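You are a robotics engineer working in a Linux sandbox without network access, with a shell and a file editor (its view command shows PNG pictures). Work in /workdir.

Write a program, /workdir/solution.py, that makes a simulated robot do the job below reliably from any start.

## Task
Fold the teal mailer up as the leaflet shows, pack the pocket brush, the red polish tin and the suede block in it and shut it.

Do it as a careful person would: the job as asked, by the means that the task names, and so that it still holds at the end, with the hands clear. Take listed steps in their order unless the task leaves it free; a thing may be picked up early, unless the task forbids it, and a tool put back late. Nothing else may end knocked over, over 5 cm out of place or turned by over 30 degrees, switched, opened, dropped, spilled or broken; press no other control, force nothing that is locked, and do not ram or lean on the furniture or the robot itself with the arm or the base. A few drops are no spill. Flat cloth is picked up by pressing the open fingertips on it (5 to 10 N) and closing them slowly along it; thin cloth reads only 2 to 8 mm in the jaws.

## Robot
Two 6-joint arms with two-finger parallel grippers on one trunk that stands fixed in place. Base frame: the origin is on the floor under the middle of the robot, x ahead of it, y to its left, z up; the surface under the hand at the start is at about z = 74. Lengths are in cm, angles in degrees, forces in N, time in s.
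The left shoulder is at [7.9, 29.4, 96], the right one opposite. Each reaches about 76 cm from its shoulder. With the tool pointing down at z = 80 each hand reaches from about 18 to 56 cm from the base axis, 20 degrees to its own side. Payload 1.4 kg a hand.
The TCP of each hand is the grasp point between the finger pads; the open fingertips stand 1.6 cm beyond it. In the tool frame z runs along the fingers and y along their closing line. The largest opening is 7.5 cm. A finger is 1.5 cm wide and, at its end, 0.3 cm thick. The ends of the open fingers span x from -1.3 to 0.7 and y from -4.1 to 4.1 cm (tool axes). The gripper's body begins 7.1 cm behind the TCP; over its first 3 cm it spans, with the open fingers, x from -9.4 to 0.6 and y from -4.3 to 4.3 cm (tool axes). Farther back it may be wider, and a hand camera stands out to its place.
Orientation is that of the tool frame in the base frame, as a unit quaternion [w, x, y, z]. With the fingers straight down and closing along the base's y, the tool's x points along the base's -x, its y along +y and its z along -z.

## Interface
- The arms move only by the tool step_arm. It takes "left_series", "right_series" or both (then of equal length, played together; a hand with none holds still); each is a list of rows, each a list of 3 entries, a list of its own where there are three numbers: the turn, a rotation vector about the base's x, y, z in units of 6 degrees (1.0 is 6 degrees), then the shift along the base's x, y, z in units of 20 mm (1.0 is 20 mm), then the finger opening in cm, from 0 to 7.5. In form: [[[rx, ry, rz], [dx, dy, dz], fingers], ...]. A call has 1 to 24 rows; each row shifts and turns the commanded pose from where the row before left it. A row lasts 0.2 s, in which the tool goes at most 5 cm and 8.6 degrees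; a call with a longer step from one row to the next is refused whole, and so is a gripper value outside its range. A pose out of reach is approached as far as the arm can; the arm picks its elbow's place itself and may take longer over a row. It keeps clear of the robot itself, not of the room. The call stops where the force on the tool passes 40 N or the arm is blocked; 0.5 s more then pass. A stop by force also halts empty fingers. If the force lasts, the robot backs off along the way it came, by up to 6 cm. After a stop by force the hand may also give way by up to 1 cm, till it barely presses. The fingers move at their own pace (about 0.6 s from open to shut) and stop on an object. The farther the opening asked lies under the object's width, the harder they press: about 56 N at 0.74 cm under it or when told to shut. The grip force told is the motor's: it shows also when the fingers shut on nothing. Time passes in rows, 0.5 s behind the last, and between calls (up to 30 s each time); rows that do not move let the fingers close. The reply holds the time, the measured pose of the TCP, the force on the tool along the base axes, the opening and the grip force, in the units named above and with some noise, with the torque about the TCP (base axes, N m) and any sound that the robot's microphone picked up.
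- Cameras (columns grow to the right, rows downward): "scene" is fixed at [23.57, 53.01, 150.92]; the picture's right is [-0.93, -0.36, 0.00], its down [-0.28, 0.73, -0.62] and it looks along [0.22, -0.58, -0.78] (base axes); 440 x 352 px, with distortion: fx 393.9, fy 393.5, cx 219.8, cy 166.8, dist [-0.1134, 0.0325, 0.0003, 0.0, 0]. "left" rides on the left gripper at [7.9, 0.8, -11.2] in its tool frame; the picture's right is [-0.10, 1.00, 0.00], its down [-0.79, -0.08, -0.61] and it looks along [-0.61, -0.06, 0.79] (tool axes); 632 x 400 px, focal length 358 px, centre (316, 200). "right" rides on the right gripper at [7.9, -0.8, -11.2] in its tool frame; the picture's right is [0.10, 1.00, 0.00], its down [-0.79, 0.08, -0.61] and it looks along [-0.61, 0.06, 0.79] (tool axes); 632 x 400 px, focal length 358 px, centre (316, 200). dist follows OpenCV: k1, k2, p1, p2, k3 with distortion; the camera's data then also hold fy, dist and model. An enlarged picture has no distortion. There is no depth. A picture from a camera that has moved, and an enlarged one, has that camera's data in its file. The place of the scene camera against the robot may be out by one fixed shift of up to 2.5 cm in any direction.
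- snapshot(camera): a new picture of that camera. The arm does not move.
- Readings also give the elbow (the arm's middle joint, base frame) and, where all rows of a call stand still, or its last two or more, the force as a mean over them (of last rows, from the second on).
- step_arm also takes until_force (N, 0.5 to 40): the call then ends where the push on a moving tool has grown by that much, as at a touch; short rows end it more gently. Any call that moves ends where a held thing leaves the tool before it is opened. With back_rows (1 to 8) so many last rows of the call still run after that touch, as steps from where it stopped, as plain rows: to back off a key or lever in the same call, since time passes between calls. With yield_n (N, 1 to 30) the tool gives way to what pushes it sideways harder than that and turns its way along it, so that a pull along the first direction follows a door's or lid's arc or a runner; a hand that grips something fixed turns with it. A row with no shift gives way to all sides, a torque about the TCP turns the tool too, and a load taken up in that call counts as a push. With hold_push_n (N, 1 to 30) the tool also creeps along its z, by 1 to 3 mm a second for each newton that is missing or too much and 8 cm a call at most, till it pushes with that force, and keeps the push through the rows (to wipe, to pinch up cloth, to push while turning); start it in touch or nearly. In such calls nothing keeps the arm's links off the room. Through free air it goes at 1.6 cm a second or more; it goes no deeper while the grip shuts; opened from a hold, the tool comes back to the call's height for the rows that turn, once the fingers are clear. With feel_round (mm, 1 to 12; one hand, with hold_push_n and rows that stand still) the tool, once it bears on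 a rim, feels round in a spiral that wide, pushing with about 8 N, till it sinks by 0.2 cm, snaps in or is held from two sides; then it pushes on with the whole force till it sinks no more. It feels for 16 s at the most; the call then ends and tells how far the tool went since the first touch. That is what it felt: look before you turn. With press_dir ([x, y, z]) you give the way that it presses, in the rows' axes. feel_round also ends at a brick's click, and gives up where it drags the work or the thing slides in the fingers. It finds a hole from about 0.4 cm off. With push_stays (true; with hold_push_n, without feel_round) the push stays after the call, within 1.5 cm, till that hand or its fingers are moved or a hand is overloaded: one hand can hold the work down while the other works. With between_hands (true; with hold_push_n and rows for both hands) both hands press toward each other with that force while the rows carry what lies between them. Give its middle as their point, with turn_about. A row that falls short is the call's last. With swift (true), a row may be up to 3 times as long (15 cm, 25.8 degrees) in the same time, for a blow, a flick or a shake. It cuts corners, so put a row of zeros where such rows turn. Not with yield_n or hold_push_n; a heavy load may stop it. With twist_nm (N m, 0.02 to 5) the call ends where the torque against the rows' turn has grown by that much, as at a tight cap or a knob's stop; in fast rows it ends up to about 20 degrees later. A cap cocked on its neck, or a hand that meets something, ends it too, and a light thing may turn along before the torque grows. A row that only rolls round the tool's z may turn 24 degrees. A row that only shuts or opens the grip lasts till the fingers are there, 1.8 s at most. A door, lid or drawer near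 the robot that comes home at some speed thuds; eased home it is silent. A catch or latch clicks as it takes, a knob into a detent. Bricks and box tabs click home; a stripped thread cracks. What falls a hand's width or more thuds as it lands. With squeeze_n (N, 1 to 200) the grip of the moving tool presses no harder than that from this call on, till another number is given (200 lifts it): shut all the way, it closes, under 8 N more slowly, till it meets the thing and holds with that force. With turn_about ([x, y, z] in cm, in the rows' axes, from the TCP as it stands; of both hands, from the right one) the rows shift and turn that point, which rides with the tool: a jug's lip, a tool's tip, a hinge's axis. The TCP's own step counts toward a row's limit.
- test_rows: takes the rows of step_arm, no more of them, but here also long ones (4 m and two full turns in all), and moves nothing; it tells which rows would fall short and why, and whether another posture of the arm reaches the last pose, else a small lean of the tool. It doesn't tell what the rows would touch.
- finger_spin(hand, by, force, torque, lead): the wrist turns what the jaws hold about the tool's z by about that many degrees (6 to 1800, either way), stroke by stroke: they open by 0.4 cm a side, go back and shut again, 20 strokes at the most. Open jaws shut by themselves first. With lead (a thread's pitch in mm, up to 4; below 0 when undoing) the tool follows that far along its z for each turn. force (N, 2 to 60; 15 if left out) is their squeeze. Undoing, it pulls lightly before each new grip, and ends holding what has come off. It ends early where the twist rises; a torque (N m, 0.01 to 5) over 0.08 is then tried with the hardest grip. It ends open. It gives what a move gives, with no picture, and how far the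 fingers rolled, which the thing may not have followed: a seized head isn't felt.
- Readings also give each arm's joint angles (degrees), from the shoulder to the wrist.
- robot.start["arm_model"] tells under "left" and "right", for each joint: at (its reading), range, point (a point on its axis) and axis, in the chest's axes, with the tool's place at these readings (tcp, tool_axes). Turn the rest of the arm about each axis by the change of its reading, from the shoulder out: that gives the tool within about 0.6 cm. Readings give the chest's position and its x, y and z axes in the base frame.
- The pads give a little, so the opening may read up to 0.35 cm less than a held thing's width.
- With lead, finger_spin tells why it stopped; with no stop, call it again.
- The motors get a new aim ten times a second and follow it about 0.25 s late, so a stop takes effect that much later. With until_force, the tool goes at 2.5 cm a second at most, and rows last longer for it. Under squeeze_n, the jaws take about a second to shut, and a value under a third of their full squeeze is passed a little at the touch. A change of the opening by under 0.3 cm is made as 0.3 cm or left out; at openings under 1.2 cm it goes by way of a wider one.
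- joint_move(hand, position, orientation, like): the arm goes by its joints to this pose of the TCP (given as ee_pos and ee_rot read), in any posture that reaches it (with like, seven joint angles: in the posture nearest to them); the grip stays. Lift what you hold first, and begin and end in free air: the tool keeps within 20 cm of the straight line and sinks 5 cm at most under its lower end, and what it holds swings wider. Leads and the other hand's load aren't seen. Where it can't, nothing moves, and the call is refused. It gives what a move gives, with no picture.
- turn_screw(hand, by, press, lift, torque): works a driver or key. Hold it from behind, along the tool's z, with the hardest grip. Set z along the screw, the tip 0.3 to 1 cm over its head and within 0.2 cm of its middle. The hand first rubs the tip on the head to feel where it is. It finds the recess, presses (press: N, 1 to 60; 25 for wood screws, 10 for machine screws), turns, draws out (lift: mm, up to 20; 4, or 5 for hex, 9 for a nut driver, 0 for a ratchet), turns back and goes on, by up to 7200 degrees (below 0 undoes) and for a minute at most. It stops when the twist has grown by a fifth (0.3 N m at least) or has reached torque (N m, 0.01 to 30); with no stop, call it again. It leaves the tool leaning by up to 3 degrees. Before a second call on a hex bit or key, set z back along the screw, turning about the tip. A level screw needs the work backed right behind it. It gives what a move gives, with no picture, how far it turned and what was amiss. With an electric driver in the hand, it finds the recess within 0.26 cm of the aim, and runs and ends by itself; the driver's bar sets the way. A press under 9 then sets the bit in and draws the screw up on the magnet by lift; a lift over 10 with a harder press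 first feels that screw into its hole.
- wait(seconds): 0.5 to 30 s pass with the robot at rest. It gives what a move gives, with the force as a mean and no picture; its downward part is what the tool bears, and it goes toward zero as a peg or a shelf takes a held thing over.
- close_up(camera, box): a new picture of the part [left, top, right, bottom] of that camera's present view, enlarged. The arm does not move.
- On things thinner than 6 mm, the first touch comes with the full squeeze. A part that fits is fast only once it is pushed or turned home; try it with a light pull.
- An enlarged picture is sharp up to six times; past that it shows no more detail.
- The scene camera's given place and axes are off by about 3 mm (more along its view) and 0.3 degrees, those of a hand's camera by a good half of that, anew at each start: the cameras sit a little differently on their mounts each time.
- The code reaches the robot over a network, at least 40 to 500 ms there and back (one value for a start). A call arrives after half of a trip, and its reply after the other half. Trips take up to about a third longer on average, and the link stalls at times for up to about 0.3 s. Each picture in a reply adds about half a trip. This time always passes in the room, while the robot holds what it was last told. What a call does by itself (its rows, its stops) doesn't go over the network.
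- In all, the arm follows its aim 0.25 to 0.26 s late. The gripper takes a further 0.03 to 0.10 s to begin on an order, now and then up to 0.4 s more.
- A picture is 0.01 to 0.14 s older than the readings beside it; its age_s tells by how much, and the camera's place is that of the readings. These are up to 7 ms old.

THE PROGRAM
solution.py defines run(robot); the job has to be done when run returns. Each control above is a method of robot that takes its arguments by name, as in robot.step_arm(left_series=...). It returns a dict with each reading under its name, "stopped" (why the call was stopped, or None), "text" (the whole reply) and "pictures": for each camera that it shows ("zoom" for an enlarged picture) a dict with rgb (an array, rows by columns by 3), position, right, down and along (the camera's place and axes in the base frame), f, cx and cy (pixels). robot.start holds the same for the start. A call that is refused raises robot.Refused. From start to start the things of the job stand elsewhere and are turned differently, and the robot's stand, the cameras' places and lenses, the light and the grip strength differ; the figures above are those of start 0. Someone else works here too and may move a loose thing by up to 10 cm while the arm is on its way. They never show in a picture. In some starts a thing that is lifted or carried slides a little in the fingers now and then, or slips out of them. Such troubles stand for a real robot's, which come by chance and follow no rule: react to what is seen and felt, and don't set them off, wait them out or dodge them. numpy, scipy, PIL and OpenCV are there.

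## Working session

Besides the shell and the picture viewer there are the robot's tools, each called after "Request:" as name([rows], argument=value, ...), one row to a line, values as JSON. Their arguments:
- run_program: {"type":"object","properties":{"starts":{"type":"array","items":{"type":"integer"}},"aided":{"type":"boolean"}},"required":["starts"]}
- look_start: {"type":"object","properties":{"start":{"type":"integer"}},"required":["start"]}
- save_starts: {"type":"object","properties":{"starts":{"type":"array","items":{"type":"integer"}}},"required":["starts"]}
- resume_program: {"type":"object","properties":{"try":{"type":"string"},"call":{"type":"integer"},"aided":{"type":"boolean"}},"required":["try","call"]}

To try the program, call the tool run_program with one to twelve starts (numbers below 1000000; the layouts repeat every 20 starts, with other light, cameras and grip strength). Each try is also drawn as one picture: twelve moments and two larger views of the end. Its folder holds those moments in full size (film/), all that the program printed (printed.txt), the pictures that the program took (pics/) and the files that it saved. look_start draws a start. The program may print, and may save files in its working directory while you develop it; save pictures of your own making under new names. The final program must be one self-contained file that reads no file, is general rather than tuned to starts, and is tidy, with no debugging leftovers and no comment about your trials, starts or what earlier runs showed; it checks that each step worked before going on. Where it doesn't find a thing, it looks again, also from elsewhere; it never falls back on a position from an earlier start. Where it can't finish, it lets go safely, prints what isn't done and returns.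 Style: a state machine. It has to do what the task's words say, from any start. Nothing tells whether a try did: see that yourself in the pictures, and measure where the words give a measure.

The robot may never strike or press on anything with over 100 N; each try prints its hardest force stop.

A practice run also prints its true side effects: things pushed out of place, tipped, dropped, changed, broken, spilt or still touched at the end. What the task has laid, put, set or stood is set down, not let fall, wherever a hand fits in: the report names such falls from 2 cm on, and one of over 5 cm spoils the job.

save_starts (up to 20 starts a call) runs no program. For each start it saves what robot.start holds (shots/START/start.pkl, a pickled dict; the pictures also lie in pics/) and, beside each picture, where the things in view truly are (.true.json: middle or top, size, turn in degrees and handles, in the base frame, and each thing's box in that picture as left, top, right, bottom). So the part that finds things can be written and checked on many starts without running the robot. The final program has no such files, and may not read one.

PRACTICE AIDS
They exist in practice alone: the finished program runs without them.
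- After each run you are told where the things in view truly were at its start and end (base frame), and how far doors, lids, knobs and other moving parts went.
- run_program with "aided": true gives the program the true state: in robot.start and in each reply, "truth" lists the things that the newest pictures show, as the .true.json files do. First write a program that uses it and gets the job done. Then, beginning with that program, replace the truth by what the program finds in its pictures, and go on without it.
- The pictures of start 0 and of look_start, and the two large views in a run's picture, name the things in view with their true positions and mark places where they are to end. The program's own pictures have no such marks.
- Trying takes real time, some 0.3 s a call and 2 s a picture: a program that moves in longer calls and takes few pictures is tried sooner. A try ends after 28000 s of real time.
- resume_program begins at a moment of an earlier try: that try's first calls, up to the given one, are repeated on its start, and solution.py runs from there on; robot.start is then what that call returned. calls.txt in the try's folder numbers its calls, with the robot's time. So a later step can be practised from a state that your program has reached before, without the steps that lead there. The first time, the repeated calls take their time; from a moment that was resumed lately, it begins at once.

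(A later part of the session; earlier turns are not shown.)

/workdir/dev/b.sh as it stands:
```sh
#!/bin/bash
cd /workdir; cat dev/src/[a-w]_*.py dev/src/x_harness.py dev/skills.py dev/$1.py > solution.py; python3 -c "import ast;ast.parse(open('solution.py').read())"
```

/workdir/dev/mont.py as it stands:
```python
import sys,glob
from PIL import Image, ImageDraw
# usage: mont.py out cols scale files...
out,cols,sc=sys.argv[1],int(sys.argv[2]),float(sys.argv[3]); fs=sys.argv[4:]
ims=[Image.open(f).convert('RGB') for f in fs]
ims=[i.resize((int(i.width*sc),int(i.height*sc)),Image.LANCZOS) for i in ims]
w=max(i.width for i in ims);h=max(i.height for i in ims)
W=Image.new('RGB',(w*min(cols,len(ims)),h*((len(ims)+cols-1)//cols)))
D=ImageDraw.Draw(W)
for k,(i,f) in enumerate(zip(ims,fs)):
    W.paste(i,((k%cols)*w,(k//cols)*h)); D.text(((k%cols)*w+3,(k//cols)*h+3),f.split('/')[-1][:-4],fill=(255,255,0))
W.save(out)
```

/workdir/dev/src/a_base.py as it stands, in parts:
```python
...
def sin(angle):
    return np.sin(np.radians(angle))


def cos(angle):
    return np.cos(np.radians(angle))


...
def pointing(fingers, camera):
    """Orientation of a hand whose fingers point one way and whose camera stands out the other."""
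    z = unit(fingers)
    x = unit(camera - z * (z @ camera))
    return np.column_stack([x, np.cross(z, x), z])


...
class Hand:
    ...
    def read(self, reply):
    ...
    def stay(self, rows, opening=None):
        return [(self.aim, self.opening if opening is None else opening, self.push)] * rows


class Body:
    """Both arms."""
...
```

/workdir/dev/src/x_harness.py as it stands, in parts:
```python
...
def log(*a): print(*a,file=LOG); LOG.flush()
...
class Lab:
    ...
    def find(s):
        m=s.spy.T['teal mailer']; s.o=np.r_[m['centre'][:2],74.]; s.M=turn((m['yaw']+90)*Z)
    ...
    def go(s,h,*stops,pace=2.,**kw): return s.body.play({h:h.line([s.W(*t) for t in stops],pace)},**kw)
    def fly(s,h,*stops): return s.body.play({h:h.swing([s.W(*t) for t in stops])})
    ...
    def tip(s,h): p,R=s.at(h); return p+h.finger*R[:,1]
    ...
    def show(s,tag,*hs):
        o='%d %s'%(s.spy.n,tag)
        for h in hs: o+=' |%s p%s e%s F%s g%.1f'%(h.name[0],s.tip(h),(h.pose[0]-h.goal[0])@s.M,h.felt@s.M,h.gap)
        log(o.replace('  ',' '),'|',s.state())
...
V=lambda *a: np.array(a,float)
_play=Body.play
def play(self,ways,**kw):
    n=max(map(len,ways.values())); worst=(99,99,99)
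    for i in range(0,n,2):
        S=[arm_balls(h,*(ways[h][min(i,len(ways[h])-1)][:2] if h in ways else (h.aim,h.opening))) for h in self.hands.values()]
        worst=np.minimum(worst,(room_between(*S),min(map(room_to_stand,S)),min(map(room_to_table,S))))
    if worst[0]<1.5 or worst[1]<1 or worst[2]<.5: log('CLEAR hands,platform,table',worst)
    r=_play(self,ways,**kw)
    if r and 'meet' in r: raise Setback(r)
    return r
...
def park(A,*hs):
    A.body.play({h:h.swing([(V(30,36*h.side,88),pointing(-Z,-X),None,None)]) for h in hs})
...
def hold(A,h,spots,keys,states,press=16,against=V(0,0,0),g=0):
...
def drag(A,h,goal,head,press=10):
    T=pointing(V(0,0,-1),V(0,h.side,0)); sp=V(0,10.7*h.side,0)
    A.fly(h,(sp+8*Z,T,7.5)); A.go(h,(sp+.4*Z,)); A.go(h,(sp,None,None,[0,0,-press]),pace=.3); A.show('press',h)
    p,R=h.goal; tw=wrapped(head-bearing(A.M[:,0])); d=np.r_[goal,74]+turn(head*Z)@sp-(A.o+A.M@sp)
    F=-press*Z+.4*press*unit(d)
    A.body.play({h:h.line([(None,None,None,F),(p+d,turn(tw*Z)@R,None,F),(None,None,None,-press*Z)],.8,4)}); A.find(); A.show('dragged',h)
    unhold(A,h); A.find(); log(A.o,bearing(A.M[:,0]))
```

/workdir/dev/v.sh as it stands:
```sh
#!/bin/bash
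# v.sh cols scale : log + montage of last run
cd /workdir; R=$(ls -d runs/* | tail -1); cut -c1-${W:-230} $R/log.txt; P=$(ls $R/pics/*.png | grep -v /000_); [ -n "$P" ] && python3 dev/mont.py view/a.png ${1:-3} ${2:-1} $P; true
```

Request:
run_program(starts=[9], aided=true)

```text
start 9: the program crashed; ended at 422 s after 211 calls; force stops 0; side effects: care box is still touched; picture: runs/032_start9/film.png
truly, at the start (base frame, cm): teal mailer middle [41.1, -4.5, 74.1], turned -112.0 degrees; pocket brush middle [53.4, 19.4, 75.0], turned -10.0 degrees; teal mailer inside top [41.5, -4.6, 74.2], turned -112.0 degrees; red polish tin middle [65.1, -39.6, 74.9], turned 12.0 degrees; suede block middle [43.8, -28.6, 74.9], turned 52.0 degrees; teal mailer front wall middle [34.3, -1.7, 74.1], turned to 0.0 degrees (shut 90.0, open 0.0); teal mailer right inner wall middle [34.9, -19.5, 74.1], turned to -0.0 degrees (shut 90.0, open 0.0); teal mailer left front ear middle [38.2, 7.5, 74.1], turned to -0.0 degrees (shut 90.0, open 0.0); teal mailer right wall top middle [36.0, -17.0, 74.1], turned to -0.0 degrees (shut 90.0, open 0.0); teal mailer right outer wall middle [37.0, -14.4, 74.1], turned to -0.0 degrees (shut 90.0, open 0.0); teal mailer right front ear middle [30.6, -10.9, 74.1], turned to -0.0 degrees (shut 90.0, open 0.0); teal mailer right back ear middle [44.1, -16.4, 74.1], turned to 0.0 degrees (shut 90.0, open 0.0); teal mailer left outer wall middle [45.2, 5.4, 74.1], turned to -0.0 degrees (shut 90.0, open 0.0); teal mailer left wall top middle [46.3, 8.0, 74.1], turned to -0.0 degrees (shut 90.0, open 0.0); teal mailer right lid wing middle [51.4, -18.6, 74.1], turned to 0.0 degrees (shut 90.0, open 0.0); teal mailer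 left inner wall middle [47.3, 10.6, 74.1], turned to -0.0 degrees (shut 90.0, open 0.0)
truly, at the end (base frame, cm): teal mailer middle [42.8, -2.0, 74.1], turned -151.0 degrees; pocket brush middle [53.4, 19.4, 75.0], turned -10.0 degrees; teal mailer inside top [43.0, -2.4, 74.2], turned -151.0 degrees; red polish tin middle [65.1, -39.6, 74.9], turned 12.0 degrees; suede block middle [43.8, -28.6, 74.9], turned 52.0 degrees; teal mailer front wall middle [39.2, 4.5, 74.1], turned to 0.0 degrees (shut 90.0, open 0.0); teal mailer back wall middle [46.4, -8.5, 74.1], turned to 0.0 degrees (shut 90.0, open 0.0); teal mailer left front ear middle [47.9, 9.2, 74.1], turned to 0.9 degrees (shut 90.0, open 0.0); teal mailer right outer wall middle [33.4, -7.2, 74.1], turned to 0.1 degrees (shut 90.0, open 0.0); teal mailer right back ear middle [37.6, -13.2, 74.1], turned to 0.2 degrees (shut 90.0, open 0.0); teal mailer right wall top middle [31.0, -8.6, 74.1], turned to -0.0 degrees (shut 90.0, open 0.0); teal mailer right front ear middle [30.6, -0.5, 74.1], turned to 0.9 degrees (shut 90.0, open 0.0); teal mailer left outer wall middle [52.1, 3.2, 74.1], turned to 0.0 degrees (shut 90.0, open 0.0); teal mailer left back ear middle [55.0, -3.5, 74.1], turned to 0.1 degrees (shut 90.0, open 0.0); teal mailer lid middle [50.0, -14.9, 74.1], turned to -0.0 degrees (shut 90.0, open 0.0); teal mailer left wall top middle [54.6, 4.6, 74.1], turned to -0.0 degrees (shut 90.0, open 0.0)
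truly, parts that move: teal mailer front wall turns from 90 (shut) to 0 (open) degrees: 0 at the start, 0 to 10.8 on the way, 0 at the end; teal mailer right inner wall turns from 90 (shut) to 0 (open) degrees: -0 at the start, -0 to -0 on the way, -0 at the end; teal mailer left front ear turns from 90 (shut) to 0 (open) degrees: -0 at the start, -0 to 1 on the way, 0.9 at the end; teal mailer right wall top turns from 90 (shut) to 0 (open) degrees: -0 at the start, -0 to -0 on the way, -0 at the end; teal mailer right outer wall turns from 90 (shut) to 0 (open) degrees: -0 at the start, -0 to 0.1 on the way, 0.1 at the end; teal mailer right front ear turns from 90 (shut) to 0 (open) degrees: -0 at the start, -0 to 0.9 on the way, 0.9 at the end; teal mailer right back ear turns from 90 (shut) to 0 (open) degrees: 0 at the start, 0 to 0.2 on the way, 0.2 at the end; teal mailer left outer wall turns from 90 (shut) to 0 (open) degrees: -0 at the start, -0 to 0.1 on the way, 0 at the end
Traceback (most recent call last):
  File "solution.py", line 523, in run
    A.find(); o.append(trial(A,L,V(-4.85,4,0),-X,5.16,Y,tilt,push,step,lean))
                       ~~~~~^^^^^^^^^^^^^^^^^^^^^^^^^^^^^^^^^^^^^^^^^^^^^^^^
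  File "solution.py", line 507, in trial
    A.go(h,(e+.6*out+1.2*Z+off,T,g,0*Z),pace=1.5)
    ~~~~^^^^^^^^^^^^^^^^^^^^^^^^^^^^^^^^^^^^^^^^^
  File "solution.py", line 429, in go
    def go(s,h,*stops,pace=2.,**kw): return s.body.play({h:h.line([s.W(*t) for t in stops],pace)},**kw)
                                                           ~~~~~~^^^^^^^^^^^^^^^^^^^^^^^^^^^^^^^
  File "solution.py", line 197, in line
    raise Setback(f'the {self.name} hand does not reach {np.round(end)}')
<run_path>.Setback: the left hand does not reach [42.  8. 76.]
```

```bash
cd /workdir && dev/v.sh 2 1
```

```text
4 press |l p[-0.4 10.5 0.1] e[-0.4 -0.2 0.1] F[ 0.3  0.1 -11.6] g7.5 | M [0.  0.  0.1] y-22 t0 
5 dragged |l p[-0.5 10.6 0.2] e[-0.1 0.1 0.2] F[ 0.6  0. -11.4] g7.5 | M [0.  0.  0.1] y-23 t0 
[38.3  0.1 74. ] -23.0
holder right ((2, -2, 0), 0, 30, 120, array([ 3.9, 18.3,  3.8,  8.7]))
10 hold |r p[ 2. -2.2 -0. ] e[-0. -0.2 -0.2] F[ -4.3  1.3 -18.2] g0.0 | M [-0.1  0.1  0.1] y-23 t0 
0 2 -0.0/-0.0(0.33,0.08) -0.0/-0.0(0.03,0.10) -0.0/-0.0(0.31,0.07) -0.0/-0.0(0.11,0.09)  0.0/-0.0(-0.88,0.07)
0 5 -0.0/ 0.6(0.33,-0.03) -0.0/ 1.1(0.16,-0.05) -0.0/ 0.4(0.25,-0.01) -0.0/10.8(0.22,-0.04)  0.0/-0.0(-0.75,-0.03)
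0 8  0.0/ 0.5(0.36,-0.02) -0.0/ 8.1(0.14,-0.02) -0.0/ 8.5(0.32,-0.03) -0.0/ 8.6(0.15,-0.02) -0.0/-0.0(-0.54,-0.04)
0 11 -0.0/ 0.5(0.35,-0.03)  0.0/ 6.3(0.26,-0.04)  0.0/ 0.9(0.37,-0.03)  0.0/ 1.2(0.27,-0.02)  0.0/ 0.0(-0.80,-0.04)
0 14  0.0/ 0.2(0.35,-0.05) -0.0/ 0.9(0.24,-0.02) -0.0/-0.0(0.30,-0.05)  0.0/ 1.3(0.19,-0.03) -0.0/ 0.0(-5.37,-0.00)
CLEAR hands,platform,table [ 0.2 11.3  4. ]
CLEAR hands,platform,table [-1.3 14.   4. ]
CLEAR hands,platform,table [-1.3 14.2  4. ]
CLEAR hands,platform,table [-1.3 14.3  4. ]
CLEAR hands,platform,table [-1.5 13.9  4. ]
CLEAR hands,platform,table [-0.2 14.   4. ]
CLEAR hands,platform,table [-1.3 14.   4. ]
CLEAR hands,platform,table [-1.3 14.2  4. ]
CLEAR hands,platform,table [-1.2 14.3  4. ]
CLEAR hands,platform,table [-1.4 13.9  4. ]
CLEAR hands,platform,table [-0.2 14.   4. ]
CLEAR hands,platform,table [-1.3 14.   4. ]
CLEAR hands,platform,table [-1.3 14.2  4. ]
CLEAR hands,platform,table [-1.2 14.3  4. ]
CLEAR hands,platform,table [-1.4 13.9  4. ]
CLEAR hands,platform,table [-0.2 14.   4. ]
CLEAR hands,platform,table [-1.3 14.   4. ]
CLEAR hands,platform,table [-1.3 14.2  4. ]
CLEAR hands,platform,table [-1.3 14.3  4. ]
CLEAR hands,platform,table [-1.5 13.9  4. ]
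CLEAR hands,platform,table [-0.1 14.   4. ]
CLEAR hands,platform,table [-1.2 14.   4. ]
CLEAR hands,platform,table [-1.2 14.2  4. ]
CLEAR hands,platform,table [-1.2 14.3  4. ]
CLEAR hands,platform,table [-0.9 13.5  4. ]
15 2 -0.0/-0.0(0.36,0.08) -0.0/ 0.0(-5.99,0.16)  0.0/ 0.0(-3.55,0.15) -0.0/ 0.0(0.26,0.07)  0.0/ 0.0(0.08,0.10)
CLEAR hands,platform,table [ 0.6 13.6  4. ]
CLEAR hands,platform,table [-0.5 13.6  4. ]
CLEAR hands,platform,table [-0.5 13.8  4. ]
CLEAR hands,platform,table [-0.5 14.   4. ]
CLEAR hands,platform,table [-0.9 13.6  4. ]
CLEAR hands,platform,table [ 0.6 13.6  4. ]
CLEAR hands,platform,table [-0.4 13.6  4. ]
CLEAR hands,platform,table [-0.6 13.8  4. ]
CLEAR hands,platform,table [-0.6 14.   4. ]
CLEAR hands,platform,table [-0.9 13.6  4. ]
CLEAR hands,platform,table [ 0.6 13.6  4. ]
CLEAR hands,platform,table [-0.4 13.6  4. ]
CLEAR hands,platform,table [-0.6 13.8  4. ]
CLEAR hands,platform,table [-0.6 14.   4. ]
CLEAR hands,platform,table [-0.9 13.6  4. ]
CLEAR hands,platform,table [ 0.6 13.5  4. ]
CLEAR hands,platform,table [-0.4 13.5  4. ]
CLEAR hands,platform,table [-0.5 13.7  4. ]
CLEAR hands,platform,table [-0.5 13.9  4. ]
CLEAR hands,platform,table [-0.8 13.5  4. ]
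CLEAR hands,platform,table [ 0.6 13.5  4. ]
CLEAR hands,platform,table [-0.4 13.5  4. ]
CLEAR hands,platform,table [-0.6 13.7  4. ]
CLEAR hands,platform,table [-0.6 13.9  4. ]
CLEAR hands,platform,table [-0.5 13.1  4. ]
15 5 -0.0/ 0.0(-3.36,0.15) -0.0/ 6.2(0.21,-0.01) -0.0/ 5.9(0.34,0.00) -0.0/ 0.0(-6.13,0.12)  0.1/ 0.0(-0.85,-0.00)
CLEAR hands,platform,table [ 1.1 14.9  4. ]
CLEAR hands,platform,table [ 0.1 14.9  4. ]
CLEAR hands,platform,table [ 0.  15.1  4. ]
CLEAR hands,platform,table [ 0.  15.2  4. ]
CLEAR hands,platform,table [-0.3 14.9  4. ]
CLEAR hands,platform,table [ 1.1 14.9  4. ]
CLEAR hands,platform,table [ 0.1 14.9  4. ]
CLEAR hands,platform,table [ 0.  15.1  4. ]
CLEAR hands,platform,table [ 0.  15.2  4. ]
CLEAR hands,platform,table [-0.3 14.9  4. ]
CLEAR hands,platform,table [ 1.1 14.9  4. ]
CLEAR hands,platform,table [ 0.1 14.9  4. ]
CLEAR hands,platform,table [ 0.  15.1  4. ]
CLEAR hands,platform,table [ 0.  15.2  4. ]
CLEAR hands,platform,table [-0.3 14.9  4. ]
CLEAR hands,platform,table [ 1.1 14.9  4. ]
CLEAR hands,platform,table [ 0.1 14.9  4. ]
CLEAR hands,platform,table [-0.  15.1  4. ]
CLEAR hands,platform,table [-0.  15.2  4. ]
CLEAR hands,platform,table [-0.4 14.9  4. ]
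CLEAR hands,platform,table [ 1.1 15.1  4. ]
CLEAR hands,platform,table [ 0.2 15.1  4. ]
CLEAR hands,platform,table [ 0.  15.2  4. ]
CLEAR hands,platform,table [ 0.  15.4  4. ]
CLEAR hands,platform,table [ 0.1 14.7  4. ]
15 8 -0.0/ 0.0(-2.63,0.10)  0.0/ 0.0(-5.62,0.11) -0.0/ 0.0(-2.54,0.12)  0.0/ 0.0(0.05,-0.00)  0.1/ 0.0(-0.82,-0.00)
```

```bash
cd /workdir && python3 - <<'E'
s=open('dev/src/x_harness.py').read()
s=s.replace("if worst[0]<1.5 or worst[1]<1 or worst[2]<.5: log('CLEAR hands,platform,table',worst)","if (worst[0]<1 or worst[1]<1 or worst[2]<.5) and QUIET[0]<8: QUIET[0]+=1; log('CLEAR hands,platform,table',worst)").replace("_play=Body.play","QUIET=[0]\n_play=Body.play")
open('dev/src/x_harness.py','w').write(s)
E
cat > dev/x8.py <<'E'
def trial(A,h,hinge,out,length,cam,tilt,push,g,outer=False,down=2):
    T=pointing(-out*sin(tilt)-Z*cos(tilt),cam)
    sg=np.sign(T[:,1]@(-out))*(-1 if outer else 1); off=T[:,1]*sg*(g/2+.15); h.finger=-sg*(g/2+.15)
    e=hinge+out*length; o=[]
    def rec(): p=A.tip(h); o.append('%.2f,%.2f:%.2f'%((p-e)@out,p[2]-z,length*sin(A.spy.T['teal mailer front wall']['now'])))
    A.go(h,(e+.7*out+1.2*Z+off,T,g,0*Z),pace=1.5)
    A.go(h,(e+.7*out+.3*Z+off,),(e+.7*out-.1*Z+off,T,g,-down*Z),pace=.3); z=A.tip(h)[2]; b=e+z*Z+off
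    A.go(h,(b+.1*out,T,g,-2*out-down*Z),(None,None,None,-(push+down)*out-down*Z),pace=.2); rec()
    A.go(h,(None,None,None,-push*out-.5*Z)); rec()
    for d in (.1,.1,.15):
        b=b+d*Z; A.go(h,(b+.1*out,None,None,-push*out+.3*Z)); rec()
    A.body.play({h:h.stay(10)}); rec()
    b=e+off
    A.go(h,(b+1.3*out+1.2*Z,None,None,0*Z),(b-.8*out+1.5*Z,),(b-.8*out+.1*Z,None,None,-5*Z),(b-.8*out+1.2*Z,None,None,0*Z),pace=1)
    log(tilt,push,g,'out' if outer else 'in ','z%.2f'%z,' '.join(o))
def run(robot):
    A=Lab(robot,9); L,R=A.L,A.R
    park(A,R); drag(A,L,[38,0],-22); park(A,L)
    T0=pointing(V(sin(8),0,-cos(8)),V(0,1,0))
    hold(A,R,[(4,1,0)],[(V(-9,4,2),T0,2),(V(-4,4,2),T0,6)],[{'front':30}],press=20,against=-3*X)
    A.fly(L,(V(-11,4,6),T0,2))
    for push in (4,6.5):
      for tilt,g,outer in ((8,2,0),(8,2,0),(5,4,0),(5,4,0),(3,6,0),(3,6,0),(0,2,1),(-3,2,1),(8,0,1)):
        A.find(); trial(A,L,V(-4.85,3,0),-X,5.16,Y,tilt,push,g,outer)
    A.show('end')
E
dev/b.sh x8
```

```text
(no output)
```

Request:
run_program(starts=[9], aided=true)

```text
start 9: the program crashed; ended at 20 s after 7 calls; force stops 0; side effects: none; picture: runs/033_start9/film.png
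truly, at the start (base frame, cm): teal mailer middle [41.1, -4.5, 74.1], turned -112.0 degrees; pocket brush middle [53.4, 19.4, 75.0], turned -10.0 degrees; teal mailer inside top [41.5, -4.6, 74.2], turned -112.0 degrees; red polish tin middle [65.1, -39.6, 74.9], turned 12.0 degrees; suede block middle [43.8, -28.6, 74.9], turned 52.0 degrees; teal mailer front wall middle [34.3, -1.7, 74.1], turned to 0.0 degrees (shut 90.0, open 0.0); teal mailer right inner wall middle [34.9, -19.5, 74.1], turned to -0.0 degrees (shut 90.0, open 0.0); teal mailer left front ear middle [38.2, 7.5, 74.1], turned to -0.0 degrees (shut 90.0, open 0.0); teal mailer right wall top middle [36.0, -17.0, 74.1], turned to -0.0 degrees (shut 90.0, open 0.0); teal mailer right outer wall middle [37.0, -14.4, 74.1], turned to -0.0 degrees (shut 90.0, open 0.0); teal mailer right front ear middle [30.6, -10.9, 74.1], turned to -0.0 degrees (shut 90.0, open 0.0); teal mailer right back ear middle [44.1, -16.4, 74.1], turned to 0.0 degrees (shut 90.0, open 0.0); teal mailer left outer wall middle [45.2, 5.4, 74.1], turned to -0.0 degrees (shut 90.0, open 0.0); teal mailer left wall top middle [46.3, 8.0, 74.1], turned to -0.0 degrees (shut 90.0, open 0.0); teal mailer right lid wing middle [51.4, -18.6, 74.1], turned to 0.0 degrees (shut 90.0, open 0.0); teal mailer left inner wall middle [47.3, 10.6, 74.1], turned to -0.0 degrees (shut 90.0, open 0.0)
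truly, at the end (base frame, cm): teal mailer middle [38.2, 0.1, 74.1], turned -113.0 degrees; pocket brush middle [53.4, 19.4, 75.0], turned -10.0 degrees; teal mailer inside top [38.6, 0.0, 74.2], turned -113.0 degrees; red polish tin middle [65.1, -39.6, 74.9], turned 12.0 degrees; suede block middle [43.8, -28.6, 74.9], turned 52.0 degrees; teal mailer right inner wall middle [31.9, -14.9, 74.1], turned to 0.0 degrees (shut 90.0, open 0.0); teal mailer right wall top middle [33.0, -12.4, 74.1], turned to 0.0 degrees (shut 90.0, open 0.0); teal mailer left front ear middle [35.4, 12.1, 74.1], turned to 0.0 degrees (shut 90.0, open 0.0); teal mailer left inner wall middle [44.5, 15.1, 74.1], turned to -0.0 degrees (shut 90.0, open 0.0); teal mailer right outer wall middle [34.1, -9.8, 74.1], turned to 0.0 degrees (shut 90.0, open 0.0); teal mailer right back ear middle [41.1, -11.9, 74.1], turned to 0.0 degrees (shut 90.0, open 0.0); teal mailer left wall top middle [43.5, 12.6, 74.1], turned to 0.1 degrees (shut 90.0, open 0.0); teal mailer right lid wing middle [48.5, -14.1, 74.1], turned to 0.0 degrees (shut 90.0, open 0.0); teal mailer left outer wall middle [42.4, 10.0, 74.1], turned to -0.0 degrees (shut 90.0, open 0.0); teal mailer right front ear middle [27.7, -6.2, 74.1], turned to 0.0 degrees (shut 90.0, open 0.0); teal mailer front wall middle [31.4, 3.0, 74.1], turned to 0.0 degrees (shut 90.0, open 0.0)
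truly, parts that move: teal mailer front wall turns from 90 (shut) to 0 (open) degrees: 0 at the start, 0 to 0 on the way, 0 at the end; teal mailer right inner wall turns from 90 (shut) to 0 (open) degrees: -0 at the start, -0 to -0 on the way, 0 at the end; teal mailer left front ear turns from 90 (shut) to 0 (open) degrees: -0 at the start, -0 to -0 on the way, 0 at the end; teal mailer right wall top turns from 90 (shut) to 0 (open) degrees: -0 at the start, -0 to -0 on the way, 0 at the end; teal mailer right outer wall turns from 90 (shut) to 0 (open) degrees: -0 at the start, -0 to -0 on the way, 0 at the end; teal mailer right front ear turns from 90 (shut) to 0 (open) degrees: -0 at the start, -0 to -0 on the way, 0 at the end; teal mailer right back ear turns from 90 (shut) to 0 (open) degrees: 0 at the start, 0 to 0 on the way, 0 at the end; teal mailer left outer wall turns from 90 (shut) to 0 (open) degrees: -0 at the start, -0 to -0 on the way, -0 at the end
Traceback (most recent call last):
  File "solution.py", line 523, in run
    hold(A,R,[(4,1,0)],[(V(-9,4,2),T0,2),(V(-4,4,2),T0,6)],[{'front':30}],press=20,against=-3*X)
    ~~~~^^^^^^^^^^^^^^^^^^^^^^^^^^^^^^^^^^^^^^^^^^^^^^^^^^^^^^^^^^^^^^^^^^^^^^^^^^^^^^^^^^^^^^^^
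  File "solution.py", line 477, in hold
    A.fly(h,(sp-9*T[:,2],T,g)); A.go(h,(sp+.5*Z,)); A.go(h,(sp+.2*Z,None,None,-press*Z),(None,None,None,against-press*Z),pace=1); A.show('hold',h)
    ~~~~~^^^^^^^^^^^^^^^^^^^^^
  File "solution.py", line 430, in fly
    def fly(s,h,*stops): return s.body.play({h:h.swing([s.W(*t) for t in stops])})
                                               ~~~~~~~^^^^^^^^^^^^^^^^^^^^^^^^^^
  File "solution.py", line 208, in swing
    raise Setback(f'the {self.name} hand does not reach {np.round(place)}')
<run_path>.Setback: the right hand does not reach [46. -2. 82.]
```

```bash
cd /workdir && dev/v.sh 2 1
```

```text
4 press |l p[-0.4 10.7 0.1] e[-0.4 -0.  0.1] F[ 0.4 -0.1 -11.6] g7.5 | M [0.  0.  0.1] y-22 t0 
5 dragged |l p[-0.4 10.7 0.2] e[-0.1 0.2 0.2] F[ 0.7 -0. -11.7] g7.5 | M [0.  0.  0.1] y-23 t0 
[38.2  0.1 74. ] -23.0
holder right ((4, 1, 0), 0, 30, 120, array([ 3.4, 15.8,  3.8, 10.7]))
```

```bash
cd /workdir; ls; wc -l dev/*.py dev/src/*.py
```

```text
dev
pics
runs
shots
solution.py
start0
view
   26 dev/base0.py
   80 dev/base1.py
   39 dev/blank.py
   57 dev/cal1.py
   45 dev/cal2.py
   45 dev/cal3.py
   34 dev/cal4.py
   16 dev/e1.py
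   27 dev/e2.py
   26 dev/e3.py
   26 dev/e4.py
   13 dev/fric.py
   10 dev/fric2.py
   19 dev/fric3.py
   40 dev/k.py
   48 dev/kin.py
   16 dev/kin0.py
   74 dev/model.py
   12 dev/mont.py
   19 dev/mount.py
    6 dev/off.py
   17 dev/overlay.py
   14 dev/reach.py
   23 dev/search.py
   26 dev/shape.py
   17 dev/skills.py
   13 dev/stiff.py
   10 dev/stiff2.py
   19 dev/stiff3.py
   26 dev/tips.py
   14 dev/top.py
   22 dev/x1.py
   21 dev/x2.py
   20 dev/x2b.py
   14 dev/x3.py
   21 dev/x4.py
   28 dev/x5.py
   18 dev/x6.py
   10 dev/x7.py
   25 dev/x8.py
  246 dev/src/a_base.py
   91 dev/src/b_mailer.py
   52 dev/src/c_room.py
   97 dev/src/x_harness.py
 1522 total
```

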